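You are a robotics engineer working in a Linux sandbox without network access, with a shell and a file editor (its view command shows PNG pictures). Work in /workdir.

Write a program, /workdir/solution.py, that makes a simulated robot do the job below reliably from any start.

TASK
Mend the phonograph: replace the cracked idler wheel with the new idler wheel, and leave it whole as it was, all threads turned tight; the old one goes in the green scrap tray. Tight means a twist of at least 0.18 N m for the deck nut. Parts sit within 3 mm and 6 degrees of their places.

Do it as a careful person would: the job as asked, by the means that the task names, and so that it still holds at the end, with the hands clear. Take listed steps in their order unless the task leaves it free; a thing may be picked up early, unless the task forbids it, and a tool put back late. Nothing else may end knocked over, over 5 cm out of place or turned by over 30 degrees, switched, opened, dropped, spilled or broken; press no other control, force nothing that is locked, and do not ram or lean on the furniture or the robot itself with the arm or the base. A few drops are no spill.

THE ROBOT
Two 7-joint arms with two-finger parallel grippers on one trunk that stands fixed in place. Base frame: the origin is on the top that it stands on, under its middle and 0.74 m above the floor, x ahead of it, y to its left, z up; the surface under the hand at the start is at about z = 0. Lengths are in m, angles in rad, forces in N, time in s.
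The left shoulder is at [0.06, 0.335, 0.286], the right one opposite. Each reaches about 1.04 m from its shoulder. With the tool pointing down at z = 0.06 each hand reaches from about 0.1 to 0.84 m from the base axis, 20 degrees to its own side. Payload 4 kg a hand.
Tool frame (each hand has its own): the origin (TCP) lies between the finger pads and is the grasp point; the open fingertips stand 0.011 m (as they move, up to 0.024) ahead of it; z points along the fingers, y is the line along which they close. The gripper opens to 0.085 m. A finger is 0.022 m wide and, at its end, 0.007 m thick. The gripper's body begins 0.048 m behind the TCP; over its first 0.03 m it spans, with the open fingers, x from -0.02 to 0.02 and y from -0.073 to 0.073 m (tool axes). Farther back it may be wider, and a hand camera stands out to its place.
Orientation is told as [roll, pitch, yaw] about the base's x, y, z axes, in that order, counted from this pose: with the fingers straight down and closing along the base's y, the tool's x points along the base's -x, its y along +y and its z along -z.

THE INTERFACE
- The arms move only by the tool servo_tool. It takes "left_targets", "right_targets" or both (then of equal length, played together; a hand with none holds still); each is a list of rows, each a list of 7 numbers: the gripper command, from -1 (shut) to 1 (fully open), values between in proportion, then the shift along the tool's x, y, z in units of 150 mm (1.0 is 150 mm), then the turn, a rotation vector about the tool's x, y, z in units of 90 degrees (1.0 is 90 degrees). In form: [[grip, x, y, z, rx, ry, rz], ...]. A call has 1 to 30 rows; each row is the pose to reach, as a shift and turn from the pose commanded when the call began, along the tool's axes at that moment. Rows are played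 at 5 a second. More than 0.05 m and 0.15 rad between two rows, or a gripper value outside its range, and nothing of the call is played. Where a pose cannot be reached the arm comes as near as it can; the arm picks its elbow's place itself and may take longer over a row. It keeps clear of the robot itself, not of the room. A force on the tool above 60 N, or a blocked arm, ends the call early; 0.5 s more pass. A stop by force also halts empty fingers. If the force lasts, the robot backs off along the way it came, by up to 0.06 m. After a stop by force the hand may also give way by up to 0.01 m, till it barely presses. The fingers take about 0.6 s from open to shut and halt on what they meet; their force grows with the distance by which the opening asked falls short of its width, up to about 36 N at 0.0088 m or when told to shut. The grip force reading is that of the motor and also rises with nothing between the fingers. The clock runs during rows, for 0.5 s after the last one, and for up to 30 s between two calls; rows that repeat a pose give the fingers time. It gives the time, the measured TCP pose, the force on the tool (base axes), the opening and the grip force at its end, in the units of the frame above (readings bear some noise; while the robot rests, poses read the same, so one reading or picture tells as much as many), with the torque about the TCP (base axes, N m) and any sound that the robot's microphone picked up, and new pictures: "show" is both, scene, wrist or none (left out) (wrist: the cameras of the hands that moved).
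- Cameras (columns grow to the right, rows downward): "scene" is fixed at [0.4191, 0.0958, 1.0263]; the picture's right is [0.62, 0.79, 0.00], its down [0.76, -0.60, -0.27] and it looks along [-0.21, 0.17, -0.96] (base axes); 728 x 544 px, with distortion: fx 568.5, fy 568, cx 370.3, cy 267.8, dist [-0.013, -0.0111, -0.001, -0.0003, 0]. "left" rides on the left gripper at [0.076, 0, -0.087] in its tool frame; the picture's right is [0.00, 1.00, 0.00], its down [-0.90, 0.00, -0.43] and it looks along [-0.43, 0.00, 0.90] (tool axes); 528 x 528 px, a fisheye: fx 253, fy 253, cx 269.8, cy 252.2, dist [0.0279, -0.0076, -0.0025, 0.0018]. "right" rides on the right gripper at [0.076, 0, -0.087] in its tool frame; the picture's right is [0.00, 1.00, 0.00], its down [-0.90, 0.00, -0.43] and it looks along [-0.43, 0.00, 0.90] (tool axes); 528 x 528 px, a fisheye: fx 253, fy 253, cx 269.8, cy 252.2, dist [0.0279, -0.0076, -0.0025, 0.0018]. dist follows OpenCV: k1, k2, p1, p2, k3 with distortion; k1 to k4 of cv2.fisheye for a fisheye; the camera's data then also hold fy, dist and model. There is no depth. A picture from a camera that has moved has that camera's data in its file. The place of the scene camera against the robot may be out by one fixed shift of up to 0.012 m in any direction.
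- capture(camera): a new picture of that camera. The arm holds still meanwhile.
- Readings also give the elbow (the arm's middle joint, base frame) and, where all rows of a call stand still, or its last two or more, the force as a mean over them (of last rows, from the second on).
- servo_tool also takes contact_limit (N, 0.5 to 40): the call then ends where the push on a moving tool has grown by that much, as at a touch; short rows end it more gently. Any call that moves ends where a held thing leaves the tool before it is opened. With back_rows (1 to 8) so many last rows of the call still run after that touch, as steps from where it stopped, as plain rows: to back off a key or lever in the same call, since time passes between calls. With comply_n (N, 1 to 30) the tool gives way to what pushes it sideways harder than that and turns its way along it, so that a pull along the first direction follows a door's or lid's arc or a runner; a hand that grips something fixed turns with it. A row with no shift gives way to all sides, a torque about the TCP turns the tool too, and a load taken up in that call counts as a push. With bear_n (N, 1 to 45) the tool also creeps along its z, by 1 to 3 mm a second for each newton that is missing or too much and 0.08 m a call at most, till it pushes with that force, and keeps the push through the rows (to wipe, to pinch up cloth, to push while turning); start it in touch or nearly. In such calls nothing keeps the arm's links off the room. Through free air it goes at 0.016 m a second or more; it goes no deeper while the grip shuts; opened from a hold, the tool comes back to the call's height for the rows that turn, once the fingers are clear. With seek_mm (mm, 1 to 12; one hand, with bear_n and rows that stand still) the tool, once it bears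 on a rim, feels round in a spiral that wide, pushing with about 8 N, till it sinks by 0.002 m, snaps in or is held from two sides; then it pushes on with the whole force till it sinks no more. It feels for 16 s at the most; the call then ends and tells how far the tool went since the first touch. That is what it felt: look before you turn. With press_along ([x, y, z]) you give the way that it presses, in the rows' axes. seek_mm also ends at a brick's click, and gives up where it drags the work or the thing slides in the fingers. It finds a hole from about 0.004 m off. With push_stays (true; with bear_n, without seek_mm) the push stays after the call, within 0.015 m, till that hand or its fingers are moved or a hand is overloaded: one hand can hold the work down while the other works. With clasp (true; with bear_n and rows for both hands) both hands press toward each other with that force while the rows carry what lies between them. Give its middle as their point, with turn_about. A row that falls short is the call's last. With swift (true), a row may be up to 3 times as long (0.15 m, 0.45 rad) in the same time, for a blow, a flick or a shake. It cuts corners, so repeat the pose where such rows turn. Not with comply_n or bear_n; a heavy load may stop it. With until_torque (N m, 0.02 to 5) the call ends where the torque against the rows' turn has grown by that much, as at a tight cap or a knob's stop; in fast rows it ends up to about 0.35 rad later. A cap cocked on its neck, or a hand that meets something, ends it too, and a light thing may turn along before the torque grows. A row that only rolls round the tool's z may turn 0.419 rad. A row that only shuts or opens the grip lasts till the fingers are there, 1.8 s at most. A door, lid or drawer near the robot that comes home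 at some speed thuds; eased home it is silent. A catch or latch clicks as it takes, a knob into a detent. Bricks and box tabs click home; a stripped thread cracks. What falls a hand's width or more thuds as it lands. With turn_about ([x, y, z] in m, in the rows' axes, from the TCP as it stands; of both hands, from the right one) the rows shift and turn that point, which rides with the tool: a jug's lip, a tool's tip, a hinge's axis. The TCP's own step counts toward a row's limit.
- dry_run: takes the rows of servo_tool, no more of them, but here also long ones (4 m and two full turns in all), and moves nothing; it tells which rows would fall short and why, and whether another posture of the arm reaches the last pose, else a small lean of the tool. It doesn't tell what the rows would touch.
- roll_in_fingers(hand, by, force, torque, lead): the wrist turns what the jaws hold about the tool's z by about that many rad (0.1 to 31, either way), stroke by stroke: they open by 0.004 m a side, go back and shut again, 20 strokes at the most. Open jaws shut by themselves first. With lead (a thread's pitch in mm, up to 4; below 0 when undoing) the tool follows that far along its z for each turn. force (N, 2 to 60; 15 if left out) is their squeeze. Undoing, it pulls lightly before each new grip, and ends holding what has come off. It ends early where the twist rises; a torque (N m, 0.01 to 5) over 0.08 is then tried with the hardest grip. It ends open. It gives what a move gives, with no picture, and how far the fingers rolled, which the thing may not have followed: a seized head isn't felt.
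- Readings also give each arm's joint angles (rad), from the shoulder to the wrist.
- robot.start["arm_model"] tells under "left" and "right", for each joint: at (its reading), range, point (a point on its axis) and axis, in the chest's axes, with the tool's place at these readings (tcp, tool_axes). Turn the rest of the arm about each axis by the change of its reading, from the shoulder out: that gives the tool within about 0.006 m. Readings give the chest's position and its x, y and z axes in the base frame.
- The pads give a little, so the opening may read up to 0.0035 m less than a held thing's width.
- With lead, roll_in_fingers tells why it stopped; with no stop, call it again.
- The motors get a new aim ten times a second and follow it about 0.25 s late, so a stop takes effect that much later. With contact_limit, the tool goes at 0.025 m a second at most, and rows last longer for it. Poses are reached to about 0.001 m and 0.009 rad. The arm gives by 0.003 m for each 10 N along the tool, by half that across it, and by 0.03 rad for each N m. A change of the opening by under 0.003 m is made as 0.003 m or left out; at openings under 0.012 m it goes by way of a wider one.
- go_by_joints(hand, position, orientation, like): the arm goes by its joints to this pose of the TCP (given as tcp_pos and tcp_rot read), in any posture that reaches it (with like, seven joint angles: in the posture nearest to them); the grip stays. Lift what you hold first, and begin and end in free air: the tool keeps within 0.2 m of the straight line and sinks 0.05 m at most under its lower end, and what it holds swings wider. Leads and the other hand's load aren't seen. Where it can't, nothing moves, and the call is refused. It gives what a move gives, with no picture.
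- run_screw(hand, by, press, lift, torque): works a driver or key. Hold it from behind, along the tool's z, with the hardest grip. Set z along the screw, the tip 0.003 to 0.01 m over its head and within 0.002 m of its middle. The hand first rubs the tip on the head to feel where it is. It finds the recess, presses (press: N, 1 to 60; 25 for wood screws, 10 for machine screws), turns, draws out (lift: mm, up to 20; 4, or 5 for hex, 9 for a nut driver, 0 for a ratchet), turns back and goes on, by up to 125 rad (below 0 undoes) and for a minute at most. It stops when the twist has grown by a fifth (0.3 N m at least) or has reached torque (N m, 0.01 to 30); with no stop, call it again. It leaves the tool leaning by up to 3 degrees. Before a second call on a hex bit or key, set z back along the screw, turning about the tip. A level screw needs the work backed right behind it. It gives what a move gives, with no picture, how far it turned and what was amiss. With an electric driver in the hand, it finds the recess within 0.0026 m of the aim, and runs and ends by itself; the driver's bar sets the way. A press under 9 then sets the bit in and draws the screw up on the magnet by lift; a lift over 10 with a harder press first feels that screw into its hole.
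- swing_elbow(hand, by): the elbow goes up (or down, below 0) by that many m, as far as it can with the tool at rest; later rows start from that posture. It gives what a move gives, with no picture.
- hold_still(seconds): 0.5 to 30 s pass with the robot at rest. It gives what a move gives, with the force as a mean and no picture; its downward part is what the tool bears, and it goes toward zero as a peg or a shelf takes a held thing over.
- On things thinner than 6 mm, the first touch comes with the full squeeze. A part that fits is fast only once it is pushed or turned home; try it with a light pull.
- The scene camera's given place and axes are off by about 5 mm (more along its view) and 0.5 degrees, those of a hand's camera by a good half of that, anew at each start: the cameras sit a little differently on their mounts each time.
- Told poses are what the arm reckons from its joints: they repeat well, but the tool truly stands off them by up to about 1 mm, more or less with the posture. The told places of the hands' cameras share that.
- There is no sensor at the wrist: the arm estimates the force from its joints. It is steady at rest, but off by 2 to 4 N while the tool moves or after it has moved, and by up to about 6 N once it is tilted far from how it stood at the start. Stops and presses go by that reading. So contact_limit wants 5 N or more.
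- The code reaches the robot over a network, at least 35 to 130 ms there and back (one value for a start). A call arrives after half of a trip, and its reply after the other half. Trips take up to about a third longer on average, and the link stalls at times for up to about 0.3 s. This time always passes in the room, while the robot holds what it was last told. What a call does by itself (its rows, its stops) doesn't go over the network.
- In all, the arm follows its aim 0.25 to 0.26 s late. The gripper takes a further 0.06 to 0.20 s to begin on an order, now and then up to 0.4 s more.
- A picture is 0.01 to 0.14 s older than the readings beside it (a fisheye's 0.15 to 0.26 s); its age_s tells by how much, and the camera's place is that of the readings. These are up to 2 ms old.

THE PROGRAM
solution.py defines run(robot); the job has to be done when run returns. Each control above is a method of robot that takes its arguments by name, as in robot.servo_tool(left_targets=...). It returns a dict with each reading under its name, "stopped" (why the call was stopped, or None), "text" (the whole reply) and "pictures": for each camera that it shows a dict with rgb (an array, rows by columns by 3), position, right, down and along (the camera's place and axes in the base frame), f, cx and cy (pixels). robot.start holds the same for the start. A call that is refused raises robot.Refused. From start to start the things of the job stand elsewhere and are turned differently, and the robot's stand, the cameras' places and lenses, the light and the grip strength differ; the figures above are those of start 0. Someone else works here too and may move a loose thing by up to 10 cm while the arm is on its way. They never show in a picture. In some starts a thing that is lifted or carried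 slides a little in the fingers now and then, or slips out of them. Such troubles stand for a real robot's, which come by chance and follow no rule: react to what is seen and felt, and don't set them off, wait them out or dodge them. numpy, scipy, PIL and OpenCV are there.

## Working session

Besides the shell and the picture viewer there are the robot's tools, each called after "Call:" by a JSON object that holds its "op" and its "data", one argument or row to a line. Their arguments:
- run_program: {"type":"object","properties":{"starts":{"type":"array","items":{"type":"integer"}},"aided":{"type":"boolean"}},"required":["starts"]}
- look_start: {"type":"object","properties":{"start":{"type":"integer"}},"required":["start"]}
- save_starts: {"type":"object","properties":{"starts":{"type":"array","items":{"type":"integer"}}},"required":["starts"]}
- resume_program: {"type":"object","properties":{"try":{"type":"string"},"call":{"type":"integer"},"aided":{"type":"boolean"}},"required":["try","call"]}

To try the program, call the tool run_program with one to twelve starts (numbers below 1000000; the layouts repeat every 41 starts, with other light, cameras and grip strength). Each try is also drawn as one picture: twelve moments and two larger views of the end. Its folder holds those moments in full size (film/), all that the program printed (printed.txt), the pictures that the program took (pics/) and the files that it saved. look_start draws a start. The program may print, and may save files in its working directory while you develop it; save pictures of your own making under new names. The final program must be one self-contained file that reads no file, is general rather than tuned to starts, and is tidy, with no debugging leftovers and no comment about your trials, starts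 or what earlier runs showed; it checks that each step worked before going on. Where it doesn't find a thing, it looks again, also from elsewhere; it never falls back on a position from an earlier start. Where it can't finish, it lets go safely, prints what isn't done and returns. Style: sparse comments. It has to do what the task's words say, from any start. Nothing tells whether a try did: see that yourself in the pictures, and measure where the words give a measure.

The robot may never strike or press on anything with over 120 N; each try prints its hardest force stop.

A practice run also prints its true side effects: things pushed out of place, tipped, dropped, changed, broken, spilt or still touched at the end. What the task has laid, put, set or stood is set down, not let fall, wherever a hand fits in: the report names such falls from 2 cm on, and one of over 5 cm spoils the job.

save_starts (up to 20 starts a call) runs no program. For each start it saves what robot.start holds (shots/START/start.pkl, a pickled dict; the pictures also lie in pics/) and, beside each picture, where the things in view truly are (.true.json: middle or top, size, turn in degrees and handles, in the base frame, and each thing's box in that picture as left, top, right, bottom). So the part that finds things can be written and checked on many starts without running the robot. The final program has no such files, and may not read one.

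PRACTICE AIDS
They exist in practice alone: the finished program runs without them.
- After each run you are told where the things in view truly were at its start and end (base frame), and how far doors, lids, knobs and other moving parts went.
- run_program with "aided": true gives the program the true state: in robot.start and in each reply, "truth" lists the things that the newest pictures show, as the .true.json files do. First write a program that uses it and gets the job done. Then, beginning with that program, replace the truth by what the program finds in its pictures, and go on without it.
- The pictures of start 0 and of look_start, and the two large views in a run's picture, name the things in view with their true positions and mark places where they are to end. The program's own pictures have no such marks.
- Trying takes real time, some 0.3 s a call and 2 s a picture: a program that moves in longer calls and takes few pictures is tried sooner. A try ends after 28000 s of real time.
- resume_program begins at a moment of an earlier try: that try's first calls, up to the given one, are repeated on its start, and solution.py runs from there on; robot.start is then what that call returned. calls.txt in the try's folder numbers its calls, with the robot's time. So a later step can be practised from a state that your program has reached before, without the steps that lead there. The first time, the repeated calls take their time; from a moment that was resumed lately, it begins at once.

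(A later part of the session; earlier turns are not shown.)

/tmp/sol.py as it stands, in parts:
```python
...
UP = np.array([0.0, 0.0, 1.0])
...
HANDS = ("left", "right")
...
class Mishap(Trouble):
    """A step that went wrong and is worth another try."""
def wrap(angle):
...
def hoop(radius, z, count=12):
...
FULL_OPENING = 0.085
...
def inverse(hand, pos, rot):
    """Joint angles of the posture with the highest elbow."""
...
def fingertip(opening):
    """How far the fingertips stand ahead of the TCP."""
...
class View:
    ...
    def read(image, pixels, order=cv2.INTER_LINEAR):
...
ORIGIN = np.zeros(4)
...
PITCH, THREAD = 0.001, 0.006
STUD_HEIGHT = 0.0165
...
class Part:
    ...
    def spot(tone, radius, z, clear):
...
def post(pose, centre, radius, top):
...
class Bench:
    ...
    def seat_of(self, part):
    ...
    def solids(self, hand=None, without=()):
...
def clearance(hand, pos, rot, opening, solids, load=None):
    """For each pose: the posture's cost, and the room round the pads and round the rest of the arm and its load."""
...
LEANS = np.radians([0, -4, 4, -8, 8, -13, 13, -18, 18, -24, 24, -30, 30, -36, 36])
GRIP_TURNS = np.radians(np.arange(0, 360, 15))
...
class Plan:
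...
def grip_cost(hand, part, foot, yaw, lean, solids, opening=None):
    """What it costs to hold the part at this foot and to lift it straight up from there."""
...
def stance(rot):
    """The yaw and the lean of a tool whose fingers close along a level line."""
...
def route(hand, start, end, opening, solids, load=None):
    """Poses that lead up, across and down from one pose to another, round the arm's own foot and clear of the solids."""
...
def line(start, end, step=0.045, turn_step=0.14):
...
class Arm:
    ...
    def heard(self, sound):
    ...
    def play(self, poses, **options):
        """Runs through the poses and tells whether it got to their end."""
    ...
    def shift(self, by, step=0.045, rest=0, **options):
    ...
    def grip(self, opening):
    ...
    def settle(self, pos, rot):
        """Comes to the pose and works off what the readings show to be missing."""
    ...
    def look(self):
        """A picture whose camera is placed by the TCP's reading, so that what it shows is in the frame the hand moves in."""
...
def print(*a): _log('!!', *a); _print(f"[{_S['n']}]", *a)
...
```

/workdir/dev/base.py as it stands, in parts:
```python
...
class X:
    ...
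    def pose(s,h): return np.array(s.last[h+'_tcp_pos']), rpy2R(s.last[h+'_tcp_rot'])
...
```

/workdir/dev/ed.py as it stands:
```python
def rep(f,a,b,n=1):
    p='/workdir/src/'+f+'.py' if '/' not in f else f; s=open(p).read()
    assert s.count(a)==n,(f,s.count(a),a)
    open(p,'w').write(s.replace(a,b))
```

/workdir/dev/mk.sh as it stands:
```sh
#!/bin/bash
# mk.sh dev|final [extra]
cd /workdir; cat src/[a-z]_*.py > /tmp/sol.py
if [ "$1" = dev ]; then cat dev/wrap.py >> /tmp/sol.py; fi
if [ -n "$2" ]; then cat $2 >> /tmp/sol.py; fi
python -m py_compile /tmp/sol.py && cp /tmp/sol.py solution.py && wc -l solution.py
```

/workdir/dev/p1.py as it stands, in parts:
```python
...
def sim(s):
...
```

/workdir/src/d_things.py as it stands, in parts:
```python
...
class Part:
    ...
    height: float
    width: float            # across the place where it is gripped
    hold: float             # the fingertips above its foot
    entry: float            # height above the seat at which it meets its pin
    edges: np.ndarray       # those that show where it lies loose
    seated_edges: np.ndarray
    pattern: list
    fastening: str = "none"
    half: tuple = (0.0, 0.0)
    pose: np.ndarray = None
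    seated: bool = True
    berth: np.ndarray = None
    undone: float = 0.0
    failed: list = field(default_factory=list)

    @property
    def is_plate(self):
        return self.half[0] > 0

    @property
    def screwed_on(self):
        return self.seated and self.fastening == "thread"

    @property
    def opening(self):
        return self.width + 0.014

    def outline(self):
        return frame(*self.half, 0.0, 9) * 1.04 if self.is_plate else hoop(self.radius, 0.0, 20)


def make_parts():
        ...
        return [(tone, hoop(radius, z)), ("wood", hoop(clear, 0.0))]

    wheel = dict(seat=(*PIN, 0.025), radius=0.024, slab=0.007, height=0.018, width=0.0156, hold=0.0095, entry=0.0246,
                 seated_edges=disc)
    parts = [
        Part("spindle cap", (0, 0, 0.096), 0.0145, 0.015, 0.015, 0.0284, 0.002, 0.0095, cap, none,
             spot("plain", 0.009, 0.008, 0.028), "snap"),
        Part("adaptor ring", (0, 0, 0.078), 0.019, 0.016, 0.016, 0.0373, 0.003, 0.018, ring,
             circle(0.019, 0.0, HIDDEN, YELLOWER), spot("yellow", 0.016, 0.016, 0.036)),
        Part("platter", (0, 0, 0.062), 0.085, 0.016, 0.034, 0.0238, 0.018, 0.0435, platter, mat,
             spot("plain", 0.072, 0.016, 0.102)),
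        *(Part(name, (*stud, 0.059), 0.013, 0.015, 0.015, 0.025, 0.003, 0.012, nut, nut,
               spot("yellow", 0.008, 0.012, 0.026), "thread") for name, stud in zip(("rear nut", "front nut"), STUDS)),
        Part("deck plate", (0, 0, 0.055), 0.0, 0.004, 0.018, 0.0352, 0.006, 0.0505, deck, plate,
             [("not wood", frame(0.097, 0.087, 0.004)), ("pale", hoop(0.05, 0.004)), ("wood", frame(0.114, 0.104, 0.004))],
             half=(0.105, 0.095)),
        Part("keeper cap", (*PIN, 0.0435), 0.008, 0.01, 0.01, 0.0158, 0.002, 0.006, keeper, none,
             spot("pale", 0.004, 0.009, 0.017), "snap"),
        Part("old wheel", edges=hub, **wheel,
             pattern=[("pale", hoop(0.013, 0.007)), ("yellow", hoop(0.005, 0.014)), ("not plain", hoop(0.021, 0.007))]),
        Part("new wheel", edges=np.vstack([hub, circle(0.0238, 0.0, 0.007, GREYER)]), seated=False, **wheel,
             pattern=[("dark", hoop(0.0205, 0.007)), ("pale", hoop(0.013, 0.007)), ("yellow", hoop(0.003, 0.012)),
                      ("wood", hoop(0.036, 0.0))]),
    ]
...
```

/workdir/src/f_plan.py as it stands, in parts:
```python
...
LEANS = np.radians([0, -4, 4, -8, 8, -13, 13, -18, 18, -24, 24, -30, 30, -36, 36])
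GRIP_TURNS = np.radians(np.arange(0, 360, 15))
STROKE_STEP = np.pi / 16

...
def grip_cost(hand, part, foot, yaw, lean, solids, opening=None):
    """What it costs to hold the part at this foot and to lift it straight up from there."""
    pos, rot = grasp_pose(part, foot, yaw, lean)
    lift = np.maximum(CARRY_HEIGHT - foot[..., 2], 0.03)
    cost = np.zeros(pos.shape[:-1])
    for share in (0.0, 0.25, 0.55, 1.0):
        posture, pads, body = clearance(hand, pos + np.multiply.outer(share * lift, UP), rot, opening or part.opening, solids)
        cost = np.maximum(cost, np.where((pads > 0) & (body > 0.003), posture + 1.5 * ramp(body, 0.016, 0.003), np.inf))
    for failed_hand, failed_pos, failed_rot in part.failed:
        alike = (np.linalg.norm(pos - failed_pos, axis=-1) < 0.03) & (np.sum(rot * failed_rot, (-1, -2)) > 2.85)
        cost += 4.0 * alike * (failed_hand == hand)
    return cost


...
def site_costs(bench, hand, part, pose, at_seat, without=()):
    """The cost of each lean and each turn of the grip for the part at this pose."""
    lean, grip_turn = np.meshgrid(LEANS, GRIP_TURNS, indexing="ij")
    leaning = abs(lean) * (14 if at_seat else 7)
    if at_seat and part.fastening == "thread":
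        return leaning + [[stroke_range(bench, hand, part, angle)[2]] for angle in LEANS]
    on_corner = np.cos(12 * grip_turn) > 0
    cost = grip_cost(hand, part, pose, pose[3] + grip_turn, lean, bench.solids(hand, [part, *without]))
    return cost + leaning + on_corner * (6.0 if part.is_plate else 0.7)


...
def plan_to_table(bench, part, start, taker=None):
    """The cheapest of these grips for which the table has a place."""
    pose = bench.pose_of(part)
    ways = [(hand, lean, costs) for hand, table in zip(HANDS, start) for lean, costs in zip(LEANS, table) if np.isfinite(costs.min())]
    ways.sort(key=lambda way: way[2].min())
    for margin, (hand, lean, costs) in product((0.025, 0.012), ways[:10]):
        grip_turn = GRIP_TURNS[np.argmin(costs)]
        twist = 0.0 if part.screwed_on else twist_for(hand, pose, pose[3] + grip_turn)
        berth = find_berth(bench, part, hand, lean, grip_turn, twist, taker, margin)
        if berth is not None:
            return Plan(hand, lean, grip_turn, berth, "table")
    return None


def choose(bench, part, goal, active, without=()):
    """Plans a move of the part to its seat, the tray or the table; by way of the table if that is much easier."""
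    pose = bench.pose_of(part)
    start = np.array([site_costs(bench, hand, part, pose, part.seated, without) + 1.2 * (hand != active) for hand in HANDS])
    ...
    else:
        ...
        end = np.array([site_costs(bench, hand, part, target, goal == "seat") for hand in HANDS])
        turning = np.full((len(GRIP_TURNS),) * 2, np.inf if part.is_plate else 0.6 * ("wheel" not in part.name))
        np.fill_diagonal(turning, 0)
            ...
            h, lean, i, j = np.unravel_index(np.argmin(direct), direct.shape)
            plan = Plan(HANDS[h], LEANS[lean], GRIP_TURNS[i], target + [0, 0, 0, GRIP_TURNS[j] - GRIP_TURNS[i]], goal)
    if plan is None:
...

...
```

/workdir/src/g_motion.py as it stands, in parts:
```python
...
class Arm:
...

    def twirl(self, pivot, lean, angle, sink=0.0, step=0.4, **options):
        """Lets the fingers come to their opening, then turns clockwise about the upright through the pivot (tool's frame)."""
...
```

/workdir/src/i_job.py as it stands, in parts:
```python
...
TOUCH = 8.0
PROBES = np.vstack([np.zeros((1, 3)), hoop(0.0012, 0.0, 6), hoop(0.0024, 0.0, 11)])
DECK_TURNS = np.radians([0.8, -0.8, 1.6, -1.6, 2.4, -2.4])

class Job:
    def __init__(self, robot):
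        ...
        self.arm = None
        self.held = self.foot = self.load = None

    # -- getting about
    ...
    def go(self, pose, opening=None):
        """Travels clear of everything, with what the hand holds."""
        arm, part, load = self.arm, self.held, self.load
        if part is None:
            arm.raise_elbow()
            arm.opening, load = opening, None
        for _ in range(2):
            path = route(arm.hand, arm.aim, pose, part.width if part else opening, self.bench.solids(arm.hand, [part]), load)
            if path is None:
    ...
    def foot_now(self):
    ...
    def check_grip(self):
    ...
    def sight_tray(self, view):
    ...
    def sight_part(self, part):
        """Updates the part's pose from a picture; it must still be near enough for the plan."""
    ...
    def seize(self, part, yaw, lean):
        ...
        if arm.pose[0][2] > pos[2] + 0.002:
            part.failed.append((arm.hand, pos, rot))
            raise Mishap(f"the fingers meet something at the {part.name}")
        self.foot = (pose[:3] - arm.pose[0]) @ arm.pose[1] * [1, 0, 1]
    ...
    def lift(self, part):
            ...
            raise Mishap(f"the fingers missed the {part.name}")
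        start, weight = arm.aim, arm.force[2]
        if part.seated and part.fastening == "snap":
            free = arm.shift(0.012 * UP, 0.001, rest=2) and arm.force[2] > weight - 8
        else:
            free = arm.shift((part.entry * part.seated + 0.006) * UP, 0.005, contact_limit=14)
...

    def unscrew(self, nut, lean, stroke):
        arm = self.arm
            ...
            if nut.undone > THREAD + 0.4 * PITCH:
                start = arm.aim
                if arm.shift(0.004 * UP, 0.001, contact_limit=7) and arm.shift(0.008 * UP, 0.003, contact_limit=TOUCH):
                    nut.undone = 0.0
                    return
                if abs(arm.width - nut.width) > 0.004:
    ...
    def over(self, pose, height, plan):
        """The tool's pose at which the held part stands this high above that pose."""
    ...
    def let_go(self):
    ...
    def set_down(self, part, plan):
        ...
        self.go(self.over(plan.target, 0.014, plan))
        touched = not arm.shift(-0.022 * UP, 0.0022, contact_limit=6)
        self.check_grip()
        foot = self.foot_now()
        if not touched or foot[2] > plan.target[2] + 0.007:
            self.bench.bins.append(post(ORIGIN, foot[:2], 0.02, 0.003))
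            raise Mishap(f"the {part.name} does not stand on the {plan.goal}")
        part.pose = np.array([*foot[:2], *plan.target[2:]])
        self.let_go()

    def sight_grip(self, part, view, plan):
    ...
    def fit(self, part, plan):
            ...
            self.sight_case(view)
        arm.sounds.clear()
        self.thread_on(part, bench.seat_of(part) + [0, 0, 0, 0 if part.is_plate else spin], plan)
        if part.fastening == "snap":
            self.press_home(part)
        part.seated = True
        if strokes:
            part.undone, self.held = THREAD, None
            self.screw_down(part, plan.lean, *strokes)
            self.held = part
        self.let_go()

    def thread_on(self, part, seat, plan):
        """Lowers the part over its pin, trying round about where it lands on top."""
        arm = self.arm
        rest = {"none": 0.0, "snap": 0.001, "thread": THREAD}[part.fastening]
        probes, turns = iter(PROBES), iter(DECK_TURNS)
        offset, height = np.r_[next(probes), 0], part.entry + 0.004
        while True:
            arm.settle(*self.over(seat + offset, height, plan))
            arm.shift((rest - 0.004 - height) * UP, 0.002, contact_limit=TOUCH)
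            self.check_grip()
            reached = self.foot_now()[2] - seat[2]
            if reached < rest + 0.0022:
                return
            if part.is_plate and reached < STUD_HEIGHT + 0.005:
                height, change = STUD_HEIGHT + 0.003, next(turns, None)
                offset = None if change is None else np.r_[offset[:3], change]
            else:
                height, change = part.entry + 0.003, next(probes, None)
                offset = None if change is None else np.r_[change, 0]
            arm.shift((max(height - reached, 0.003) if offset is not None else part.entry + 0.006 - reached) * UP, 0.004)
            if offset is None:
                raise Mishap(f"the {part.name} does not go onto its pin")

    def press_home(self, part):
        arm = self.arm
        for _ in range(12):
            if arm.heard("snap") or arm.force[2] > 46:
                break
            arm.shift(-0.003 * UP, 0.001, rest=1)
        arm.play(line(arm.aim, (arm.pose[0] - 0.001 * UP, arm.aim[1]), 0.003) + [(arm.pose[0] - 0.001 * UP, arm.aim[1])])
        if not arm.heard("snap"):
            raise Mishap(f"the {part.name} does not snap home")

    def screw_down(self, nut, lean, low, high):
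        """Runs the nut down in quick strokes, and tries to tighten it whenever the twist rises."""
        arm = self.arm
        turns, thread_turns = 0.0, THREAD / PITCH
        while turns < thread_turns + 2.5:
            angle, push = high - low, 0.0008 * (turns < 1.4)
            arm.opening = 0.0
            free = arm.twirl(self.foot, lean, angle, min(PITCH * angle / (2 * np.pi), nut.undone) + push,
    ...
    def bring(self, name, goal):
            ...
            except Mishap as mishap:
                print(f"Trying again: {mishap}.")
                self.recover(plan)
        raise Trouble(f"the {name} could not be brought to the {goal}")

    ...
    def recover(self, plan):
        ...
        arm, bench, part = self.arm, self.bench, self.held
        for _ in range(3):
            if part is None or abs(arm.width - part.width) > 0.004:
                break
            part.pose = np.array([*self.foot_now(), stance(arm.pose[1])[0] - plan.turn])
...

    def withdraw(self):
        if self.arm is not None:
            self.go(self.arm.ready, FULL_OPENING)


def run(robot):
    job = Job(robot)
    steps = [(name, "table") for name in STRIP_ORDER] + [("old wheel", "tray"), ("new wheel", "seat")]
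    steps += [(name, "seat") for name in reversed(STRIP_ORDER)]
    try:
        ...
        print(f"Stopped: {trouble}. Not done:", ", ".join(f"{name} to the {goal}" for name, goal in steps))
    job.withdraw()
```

```bash
cd /workdir; cp -r src /tmp/src_018; cat > /tmp/e.py <<'E'
exec(open('/workdir/dev/ed.py').read())
# grips on flats
rep('d_things','''    half: tuple = (0.0, 0.0)
''','''    half: tuple = (0.0, 0.0)
    sides: int = 24         # flats of the place where it is gripped
''')
rep('d_things','''    def outline(self):''','''    @property
    def grip_turns(self):
        return (np.arange(self.sides) + 0.5) * 2 * np.pi / self.sides

    def outline(self):''')
rep('d_things','spot("yellow", 0.016, 0.016, 0.036)),','spot("yellow", 0.016, 0.016, 0.036), sides=12),')
rep('d_things','''0.034, 0.0238, 0.018, 0.0435, platter, mat,
             spot("plain", 0.072, 0.016, 0.102)),''','''0.034, 0.023, 0.018, 0.0435, platter, mat,
             spot("plain", 0.072, 0.016, 0.102), sides=8),''')
rep('d_things','half=(0.105, 0.095)),','half=(0.105, 0.095), sides=12),')
rep('f_plan','GRIP_TURNS = np.radians(np.arange(0, 360, 15))\n','')
rep('f_plan','np.meshgrid(LEANS, GRIP_TURNS, indexing="ij")','np.meshgrid(LEANS, part.grip_turns, indexing="ij")')
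rep('f_plan','''    on_corner = np.cos(12 * grip_turn) > 0
    cost = grip_cost(hand, part, pose, pose[3] + grip_turn, lean, bench.solids(hand, [part, *without]))
    return cost + leaning + on_corner * (6.0 if part.is_plate else 0.7)
''','''    return leaning + grip_cost(hand, part, pose, pose[3] + grip_turn, lean, bench.solids(hand, [part, *without]))
''')
rep('f_plan','grip_turn = GRIP_TURNS[np.argmin(costs)]','grip_turn = part.grip_turns[np.argmin(costs)]')
rep('f_plan','np.full((len(GRIP_TURNS),) * 2, np.inf if part.is_plate else 0.6 * ("wheel" not in part.name))','np.full((part.sides,) * 2, np.inf if part.is_plate else 2.0 * ("wheel" not in part.name))')
rep('f_plan','''            plan = Plan(HANDS[h], LEANS[lean], GRIP_TURNS[i], target + [0, 0, 0, GRIP_TURNS[j] - GRIP_TURNS[i]], goal)''',
'''            turns = part.grip_turns
            plan = Plan(HANDS[h], LEANS[lean], turns[i], target + [0, 0, 0, turns[j] - turns[i]], goal)''')
# job
rep('i_job','''PROBES = np.vstack([np.zeros((1, 3)), hoop(0.0012, 0.0, 6), hoop(0.0024, 0.0, 11)])
''','''HARDEST_PULL, HARDEST_PUSH = 36.0, 46.0
PROBES = np.vstack([np.zeros((2, 3)), hoop(0.002, 0.0, 4)])
''')
rep('i_job','''        for _ in range(2):
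            path = route(''','''        for _ in range(3):
            arm.aim = arm.pose
            path = route(''')
rep('i_job','''        start, weight = arm.aim, arm.force[2]
        if part.seated and part.fastening == "snap":
            free = arm.shift(0.012 * UP, 0.001, rest=2) and arm.force[2] > weight - 8
''','''        start = arm.aim
        if part.seated and part.fastening == "snap":
            free = self.pull_off()
''')
rep('i_job','''    def unscrew(self''','''    def pull_off(self):
        """Pulls ever harder, giving way to what pushes the hand sideways, and tells whether the part came free."""
        arm = self.arm
        level, slack, pull = arm.pose[0][2], arm.force, np.zeros(3)
        for _ in range(25):
            arm.shift(0.002 * UP + 0.0002 * pull * [1, 1, 0], 0.001, rest=1)
            pull = arm.force - slack
            if arm.pose[0][2] > level + 0.004 or pull[2] < -HARDEST_PULL:
                break
        return pull[2] > -7

    def unscrew(self''')
rep('i_job','''        touched = not arm.shift(-0.022 * UP, 0.0022, contact_limit=6)
        self.check_grip()
        foot = self.foot_now()
        if not touched or foot[2] > plan.target[2] + 0.007:
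            self.bench.bins.append(post(ORIGIN, foot[:2], 0.02, 0.003))
            raise Mishap(f"the {part.name} does not stand on the {plan.goal}")
        part.pose = np.array([*foot[:2], *plan.target[2:]])
        self.let_go()
''','''        arm.shift(-0.026 * UP, 0.0022, contact_limit=6)
        self.check_grip()
        foot = self.foot_now()
        if abs(foot[2] - plan.target[2]) > 0.007:
            if plan.goal == "table":
                self.bench.bins.append(post(ORIGIN, foot[:2], 0.02, 0.003))
            raise Mishap(f"the {part.name} does not stand on the {plan.goal}")
        part.pose = np.array([*foot[:2], *plan.target[2:]])
        self.let_go()
        if plan.goal == "tray":
            self.check_tray(part)

    def check_tray(self, part):
        self.arm.shift(0.03 * UP)
        self.sight_tray(self.arm.look())
        self.sight_part(part)
        if np.linalg.norm((part.pose - self.bench.tray)[:2]) > 0.03:
            raise Mishap(f"the {part.name} lies beside the tray")
''')
rep('i_job','''        arm.sounds.clear()
        self.thread_on(part, bench.seat_of(part) + [0, 0, 0, 0 if part.is_plate else spin], plan)
        if part.fastening == "snap":
            self.press_home(part)
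        part.seated = True
        if strokes:
            part.undone, self.held = THREAD, None
            self.screw_down(part, plan.lean, *strokes)
            self.held = part
        self.let_go()
''','''        arm.sounds.clear()
        self.thread_on(part, bench.seat_of(part) + [0, 0, 0, 0 if part.is_plate else spin], plan)
        part.seated = True
        if strokes:
            part.undone, self.held = THREAD, None
            self.screw_down(part, plan.lean, *strokes)
            self.held = part
        foot = self.foot_now()
        self.let_go()
        if part.fastening == "snap" and not arm.heard("snap"):
            self.press_home(part, foot, plan.lean)
''')
a=open('/workdir/src/i_job.py').read()
i,j=a.index('    def thread_on('),a.index('    def screw_down(')
a=a[:i]+'''    def thread_on(self, part, seat, plan):
        """Lowers the part over its pin, feeling round for the way in where it lands on top."""
        arm = self.arm
        rest = {"none": 0.0, "snap": 0.001, "thread": THREAD}[part.fastening]

        def height():
            self.check_grip()
            return self.foot_now()[2] - seat[2]

        def lower():
            arm.shift((rest - 0.006 - height()) * UP, 0.002, contact_limit=TOUCH)

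        for probe in PROBES:
            arm.settle(*self.over(seat + [*probe, 0], part.entry + 0.004, plan))
            lower()
            if height() > part.entry - 0.002:
                arm.feel_round()
                if rest + 0.002 < height() < part.entry - 0.002:
                    lower()
            for angle in DECK_TURNS if part.is_plate else ():
                if 0.002 < height() < STUD_HEIGHT + 0.005:
                    arm.shift((STUD_HEIGHT + 0.003 - height()) * UP, 0.004)
                    arm.twirl(self.foot, plan.lean, wrap(stance(arm.aim[1])[0] - plan.turn - seat[3] - angle))
                    lower()
            if height() < rest + 0.0022:
                return
            arm.shift((part.entry + 0.005 - height()) * UP, 0.004)
        raise Mishap(f"the {part.name} does not go onto its pin")

    def press_home(self, part, foot, lean):
        """Pushes on the part's top with the shut fingertips till it snaps."""
        arm = self.arm
        rot = arm.aim[1]
        arm.grip(0.0)
        tip = [-0.011 * np.sign(lean), 0, fingertip(0.0)]
        arm.settle(foot + (part.height + 0.004) * UP - rot @ tip, rot)
        arm.shift(-0.012 * UP, 0.002, contact_limit=TOUCH)
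        touch = arm.pose
        for _ in range(12):
            if arm.heard("snap") or arm.force[2] > HARDEST_PUSH or arm.pose[0][2] < touch[0][2] - 0.004:
                break
            arm.shift(-0.003 * UP, 0.001, rest=1)
        arm.play(line(arm.aim, (touch[0] + 0.012 * UP, rot), 0.006))
        if not arm.heard("snap"):
            raise Mishap(f"the {part.name} does not snap home")

'''+a[j:]
open('/workdir/src/i_job.py','w').write(a)
rep('g_motion','''    def twirl(self''','''    def feel_round(self):
        """Bears down lightly and circles till what the hand holds sinks."""
        self.play([self.aim] * 2, bear_n=6, seek_mm=4, press_along=(-self.aim[1][2]).tolist())
        self.aim = self.pose

    def twirl(self''')
rep('i_job','''    def withdraw(self):
        if self.arm is not None:
            self.go(self.arm.ready, FULL_OPENING)
''','''    def withdraw(self):
        """Takes the hand away; if it still holds a part, it lowers that onto whatever lies below first."""
        arm = self.arm
        if self.held is not None:
            arm.shift(-(self.foot_now()[2] + 0.005) * UP, 0.004, contact_limit=TOUCH)
            self.let_go()
        if arm is not None:
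            self.go(arm.ready, min(arm.width, FULL_OPENING))
''')
rep('i_job','''    job.withdraw()''','''    try:
        job.withdraw()
    except (Trouble, robot.Refused) as trouble:
        print(f"The hand could not be taken away: {trouble}.")''')
E
python /tmp/e.py; cat dev/p1.py; tail -c 200 src/i_job.py
```

```text
exec(open('dev/lib.py').read())
import os
def mkbench(s):
    w=world(s); b=Bench(); b.case=np.r_[w['c'],0,w['yaw']]; b.tray=np.r_[w['tray'],0,w['tray_yaw']]; b.parts['new wheel'].pose=np.r_[w['new'],0,0.3]
    if w['leaf']: b.leaflet=np.r_[w['leaf']['centre'][:2],0,np.radians(w['leaf']['yaw'])]
    if not os.path.exists(f'dev/map{s}.pkl'):
        b.chart(startviews(s)); pickle.dump((b.map_centre,b.room,b.doubt,b.bins,b.leaflet),open(f'dev/map{s}.pkl','wb'))
    b.map_centre,b.room,b.doubt,b.bins,b.leaflet=pickle.load(open(f'dev/map{s}.pkl','rb'))
    return b
OFF=["spindle cap","adaptor ring","platter","rear nut","front nut","deck plate","keeper cap"]
SEQ=[(n,'table') for n in OFF]+[('old wheel','tray'),('new wheel','seat')]+[(n,'seat') for n in OFF[::-1]]
def ready(h): return np.array([.36,.24*(1 if h=='left' else -1),.47]),tool_axes(-np.pi/2*(1 if h=='left' else -1),0)
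def draw(b,s):
    g=floor_grid(b.case,180,.01/3); im=np.zeros(g.shape,np.uint8); im[...,1]+=(90*(b.look_up(b.room,g)>.005)).astype(np.uint8); im[gaps(g+.002*UP,b.solids())<0]=(255,0,0); im[gaps(g+.2*UP,b.solids())<0]=(255,0,255)
    im=np.ascontiguousarray(im[::-1,::-1]); cv2.putText(im,str(s),(5,25),0,0.8,(0,255,255),2); return im
def sim(s):
    b=mkbench(s); t0=time.time(); active=min(HANDS,key=lambda h:abs(bearing(h,b.case)[1]-.45)); at=ready(active); out=[]; im=None; worst=0
    try:
        for n in ('deck plate','platter'):
            p=b.parts[n]; p.berth=choose(b,p,'table',active,[q for q in b.parts.values() if q.seated and q.seat[2]>p.seat[2]]).target
        for n,goal in SEQ:
            p=b.parts[n]
            for tries in range(4):
                t1=time.time(); plan=choose(b,p,goal,active); worst=max(worst,time.time()-t1)
                if plan.hand!=active:
                    if route(active,at,ready(active),.03,b.solids(active)) is None: out.append('!READY')
                    active=plan.hand; at=ready(active)
                pose=b.pose_of(p); g=grasp_pose(p,pose,pose[3]+plan.turn,plan.lean); e=grasp_pose(p,plan.target,plan.target[3]+plan.turn,plan.lean)
                tag=''
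                if p.fastening=='thread':
                    if p.seated:
                        lo,hi,c=stroke_range(b,active,p,plan.lean); g=grasp_pose(p,pose,hi,plan.lean); tag=f'[{(hi-lo)/np.pi*180:.0f}]'
                    if plan.goal=='seat':
                        lo,hi,c=stroke_range(b,active,p,plan.lean); e=grasp_pose(p,plan.target,hi,plan.lean); tag=f'[{(hi-lo)/np.pi*180:.0f}]'
                look=(g[0]+.05*UP,g[1])
                if route(active,at,look,p.opening,b.solids(active)) is None: tag+='!GO'
                load=(carry(pose,p.outline())-g[0])@g[1]
                if route(active,(g[0]+.03*UP,g[1]),(e[0]+.03*UP,e[1]),p.width,b.solids(active,[p]),load) is None: tag+='!CARRY'
                at=(e[0]+.05*UP,e[1]); p.seated=plan.goal=='seat'; p.pose=plan.target; p.berth=None
                out.append(f"{n[0]+n.split()[-1][0]}{active[0].upper()}{'' if plan.lean==0 else round(np.degrees(plan.lean))}{tag}{'*' if plan.goal!=goal else ''}")
                if plan.goal==goal: break
            else: out.append('!LOOP')
            if n=='old wheel': im=draw(b,s)
    except Trouble as ex: out.append('!!'+str(ex))
    print(s,' '.join(out),f'{time.time()-t0:.0f}s {worst:.1f}',flush=True)
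    return im if im is not None else draw(b,s)
if __name__=='__main__':
    S=[int(a) for a in sys.argv[1:]] or range(41)
    T=[sim(s) for s in S]
    while len(T)%4: T.append(0*T[0])
    for k in range(0,len(T),12): save(f'p{S[k]}',np.vstack([np.hstack(T[i:i+4]) for i in range(k,min(k+12,len(T)),4)]))
".join(f"{name} to the {goal}" for name, goal in steps))
    try:
        job.withdraw()
    except (Trouble, robot.Refused) as trouble:
        print(f"The hand could not be taken away: {trouble}.")
```

```bash
cd /workdir; (python dev/p1.py $(seq 0 20) > /tmp/p_a.txt 2>&1 &) ; python dev/p1.py $(seq 21 40) > /tmp/p_b.txt 2>&1; sleep 20; cat /tmp/p_a.txt /tmp/p_b.txt
```

```text
0 scR arR ppL rnL[180] fnL[180] dpL kcL owL-13 nwL kcL dpL fnL[180] rnL[180] ppL arR scR 9s 0.6
1 scR arR ppR rnR[180] fnR[180] dpR kcR owL nwL-8!GO kcR dpR fnR[180] rnR[180] ppR arR scR 10s 0.9
2 scR arR ppR rnR[180] fnR[180] dpR kcR owR nwL kcL dpR fnR[180] rnR[180] ppR arR scR 10s 1.0
3 scL arL ppR rnR[180] fnR[180] dpL kcL owL nwL kcL dpL fnL[180] rnL[180] ppR arR scR 13s 1.3
4 scR arR ppR-4 rnR[180] fnR[180] dpR kcR owR nwL kcL dpR fnR[180] rnR[180] ppL arR scR 12s 0.8
5 scL arL ppR rnR[180] fnR[180] dpR4 kcR owR nwR kcR dpR4 fnR[180] rnR[180] ppR arR scR 14s 2.3
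6 scL arL ppL rnL[180] fnL[180] dpL kcL owR-4 nwR kcR dpR fnL[180] rnL[180] ppL arL scL 10s 0.7
7 scL arL ppL-4 rnL[180] fnL[180] dpR kcR owR nwL kcL dpR fnR[180] rnR[180] ppL-4 arL scL 12s 1.1
8 scL arL ppL rnL[180] fnL[180] dpL kcL owR nwR kcR dpR fnL[180] rnL[180] ppL arL scL 10s 0.8
9 scR arR ppR rnR[180] fnR[180] dpR kcR owR nwL kcR dpR fnR[180] rnR[180] ppR arR scR 10s 0.9
10 scR arR ppR rnR[180] fnR[180] dpR kcR owR nwL-24* nwL kcL dpR fnR[180] rnR[180] ppR arR scR 11s 0.7
11 scL arL ppL rnL[180] fnL[180] dpL4 kcL owL nwL kcL dpR fnL[180] rnL[180] ppL arL scL 11s 1.0
12 scL arL ppR rnR[180] fnL[90] dpL kcL owL* owR nwL kcL dpL fnL[90] rnR[180] ppR arR scR 12s 0.8
13 scL arL ppL rnL[180] fnL[180] dpL kcL owL nwR4 kcL dpL fnL[180] rnL[180] ppL arL scL 10s 0.7
14 scL arL ppL rnL[180] fnL[180] dpL kcL owL nwL kcL dpL fnL[180] rnL[180] ppL arL scL 10s 0.8
15 scL arL ppL rnL[180] fnL[180] dpL kcL owL nwL kcL dpL fnL[180] rnL[180] ppL arL scL 10s 0.9
16 scR arR ppR rnR[180] fnR[180] dpR-13 kcR owR nwR kcR dpR-13 fnR[180] rnR[180] ppR arR scR 12s 0.9
17 scL arL ppL rnL[180] fnL[180] dpL kcL owL nwL kcL dpL fnL[180] rnL[180] ppL arL scL 10s 0.8
18 scL arL ppL rnL[180] fnL[180] dpL kcL owL nwL kcL dpL fnL[180] rnL[180] ppL arL scL 10s 0.8
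19 scL arL ppL8 rnL[180] fnL[90] dpL kcL owL nwL kcL dpL fnL[90] rnL[180] ppL8 arL scL 11s 0.8
20 scL arL ppR rnR[180] fnR[180] dpL kcL owL nwL kcL dpL fnL[180] rnR[180] ppR arR scL 11s 1.2
21 scL arL ppR-4 rnR-24[90] fnR[180] dpL kcL owL nwR-30* nwL kcL dpL fnR[180] rnR-24[90] ppR-4 arL scL 10s 0.9
22 scL arL ppL rnL[180] fnL[180] dpR kcR owR nwR kcR dpR fnL[180] rnL[180] ppL arL scL 11s 1.2
23 scR arR ppR rnR[180] fnR[180] dpR kcR owR nwL kcL dpR fnR[180] rnR[180] ppR arR scR 10s 1.1
24 scR arR ppR rnR[180] fnR[180] dpR kcR owR nwL kcR dpR fnR[180] rnR[180] ppR arR scR 10s 0.7
25 scR arR ppR rnR[180] fnR[180] dpR kcR owR nwR kcR dpR fnR[180] rnR[180] ppR arR scR 10s 0.9
26 scL arL ppL rnL[90] fnL[180] dpL kcL owL nwL kcL dpL fnL[180] rnL[90] ppL arL scL 10s 1.0
27 scL arL ppL rnL[180] fnL[90] dpL kcL owR-8 nwL kcL dpL fnL[90] rnL[180] ppL arL scL 10s 0.8
28 scL arL ppL rnL[180] fnL[180] dpL kcL owL nwL kcL dpL fnL[180] rnL[180] ppL arL scL 10s 0.8
29 scL arL ppL rnL[180] fnR[135] dpL-4 kcR owR nwL-4 kcR dpL-4 fnR[135] rnL[180] ppL arL scL 10s 0.8
30 scL arL ppL rnL[180] fnL[180] dpL kcL owL nwL kcL dpL fnL[180] rnL[180] ppL arL scL 17s 3.6
31 scL arL ppL rnL[180] fnL[180] dpL kcL owL nwR kcL dpL fnL[180] rnL[180] ppL arL scL 10s 0.9
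32 scR arR ppR rnR[180] fnR[180] dpR kcR owR nwL kcL dpR fnR[180] rnR[180] ppR arR scR 10s 0.8
33 scL arL ppL rnL[180] fnL[180] dpL kcL owL nwL kcL dpL fnL[180] rnL[180] ppL arL scL 9s 0.8
34 scR arR ppL-4 rnL[180] fnR[45] dpR kcR owR-4 nwL-18* nwR kcR dpR fnR[45] rnL[180] ppL-4 arR scR 17s 6.5
35 scL arL ppL rnL[180] fnL[180] dpL kcL owR nwL kcL dpL fnL[180] rnL[180] ppL arL scL 10s 0.8
36 scL arL ppL rnL[180] fnL[180] dpL kcL owR nwR kcR dpL fnL[180] rnL[180] ppL arL scL 10s 0.8
37 scL arL ppL rnL[180] fnL[180] dpL kcL owL nwL4 kcL dpL fnL[180] rnL[180] ppL arL scL 9s 0.8
38 scL arL ppL rnL[45] fnL[180] dpL kcL owL nwL kcL dpL fnL[180] rnL[45] ppL arL scL 10s 0.9
39 scL arL ppL rnL[180] fnL[180] dpL kcL owL nwL kcL dpL fnL[180] rnL[180] ppL arL scL 10s 0.8
40 scL arL ppL rnL[180] fnL[180] dpL kcL owL nwL kcL dpL fnL[180] rnL[180] ppL arL scL 9s 0.9
```

```bash
cd /workdir; cat > /tmp/e.py <<'E'
exec(open('/workdir/dev/ed.py').read())
rep('i_job','''        self.held = self.foot = self.load = None
''','''        self.held = self.foot = self.load = self.heading = None
''')
rep('i_job','''        arm, part, load = self.arm, self.held, self.load
''','''        arm, part, load = self.arm, self.held, self.load
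        self.heading = arm.hand, *pose
''')
rep('i_job','''            part.failed.append((arm.hand, pos, rot))
''','')
rep('i_job','''                print(f"Trying again: {mishap}.")
''','''                print(f"Trying again: {mishap}.")
                part.failed.append(self.heading)
''')
rep('f_plan','np.linalg.norm(pos - failed_pos, axis=-1) < 0.03','np.linalg.norm((pos - failed_pos)[..., :2], axis=-1) < 0.02')
E
python /tmp/e.py; cat > /tmp/t.py <<'E'
import sys; sys.argv=['x']
src=open('dev/p1.py').read().split("if __name__")[0].replace("tag+='!GO'","tag+='!GO'; globals().update(DBG=(active,at,look,p.opening,b.solids(active)))")
exec(src); sim(1)
h,at,look,op,sol=DBG
print(h,at[0],stance(at[1]),look[0],stance(look[1]))
for p in (at,look):
    for dz in (0,.03,.06,.1,.15,.2): print(dz,clearance(h,p[0]+dz*UP,p[1],op,sol), inverse(h,p[0]+dz*UP,p[1]))
E
python /tmp/t.py
```

```text
1 scR arR ppR rnR[180] fnR[180] dpR kcR owL nwL-8!GO kcR dpR fnR[180] rnR[180] ppR arR scR 9s 0.7
left [ 0.08 -0.1   0.09] (np.float64(1.684242728174528), np.float64(0.0)) [ 0.17 -0.37  0.09] (np.float64(-2.7106929596902187), np.float64(-0.13962634015954636))
0 (array(0.), np.float64(0.04356791360271685), np.float64(0.04809714032990784)) [ 1.53  0.58  0.    1.85  0.    0.7  -0.07]
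0.03 (array(0.), np.float64(0.06472868367552849), np.float64(0.04809714032990784)) [ 1.53  0.53  0.    1.82  0.    0.79 -0.07]
0.06 (array(0.), np.float64(0.06923003659321579), np.float64(0.04809714032990784)) [ 1.53  0.48  0.    1.79  0.    0.87 -0.07]
0.1 (array(0.), np.float64(0.09078883992026573), np.float64(0.04809714032990784)) [ 1.53  0.42  0.    1.73  0.    0.99 -0.07]
0.15 (array(0.), np.float64(0.10011577610829911), np.float64(0.04809714032990784)) [ 1.53  0.36  0.    1.64  0.    1.14 -0.07]
0.2 (array(0.), np.float64(0.10912325740131398), np.float64(0.04809714032990784)) [ 1.53  0.32  0.    1.53  0.    1.29 -0.07]
0 (array(0.81), np.float64(0.020044697482755645), np.float64(0.004855905811900525)) [ 1.35  1.18  0.    0.57 -0.14  1.37 -1.76]
0.03 (array(0.96), np.float64(0.020044697482755645), np.float64(0.004855905811900525)) [ 1.35  1.16  0.    0.52 -0.14  1.44 -1.77]
0.06 (array(1.17), np.float64(0.020044697482755645), np.float64(0.004855905811900525)) [ 1.35  1.15  0.    0.44 -0.14  1.52 -1.78]
0.1 (array(inf), np.float64(0.020044697482755645), np.float64(0.004855905811900525)) [ 1.35  1.16  0.    0.29 -0.14  1.66 -1.8 ]
0.15 (array(inf), np.float64(0.020044697482755645), np.float64(0.004855905811900525)) [ 1.35  1.22  0.    0.   -0.14  1.89 -1.83]
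0.2 (array(inf), np.float64(0.020044697482755645), np.float64(0.004855905811900525)) [ 1.35  1.16  0.    0.   -0.15  1.95 -1.84]
```

```bash
cd /workdir; grep -n "heading\|failed" src/*.py; dev/mk.sh dev
```

```text
src/d_things.py:57:    failed: list = field(default_factory=list)
src/f_plan.py:24:    for failed_hand, failed_pos, failed_rot in part.failed:
src/f_plan.py:25:        alike = (np.linalg.norm((pos - failed_pos)[..., :2], axis=-1) < 0.02) & (np.sum(rot * failed_rot, (-1, -2)) > 2.85)
src/f_plan.py:26:        cost += 4.0 * alike * (failed_hand == hand)
src/i_job.py:17:        self.held = self.foot = self.load = self.heading = None
src/i_job.py:36:        self.heading = arm.hand, *pose
src/i_job.py:464:                part.failed.append(self.heading)
1618 solution.py
```

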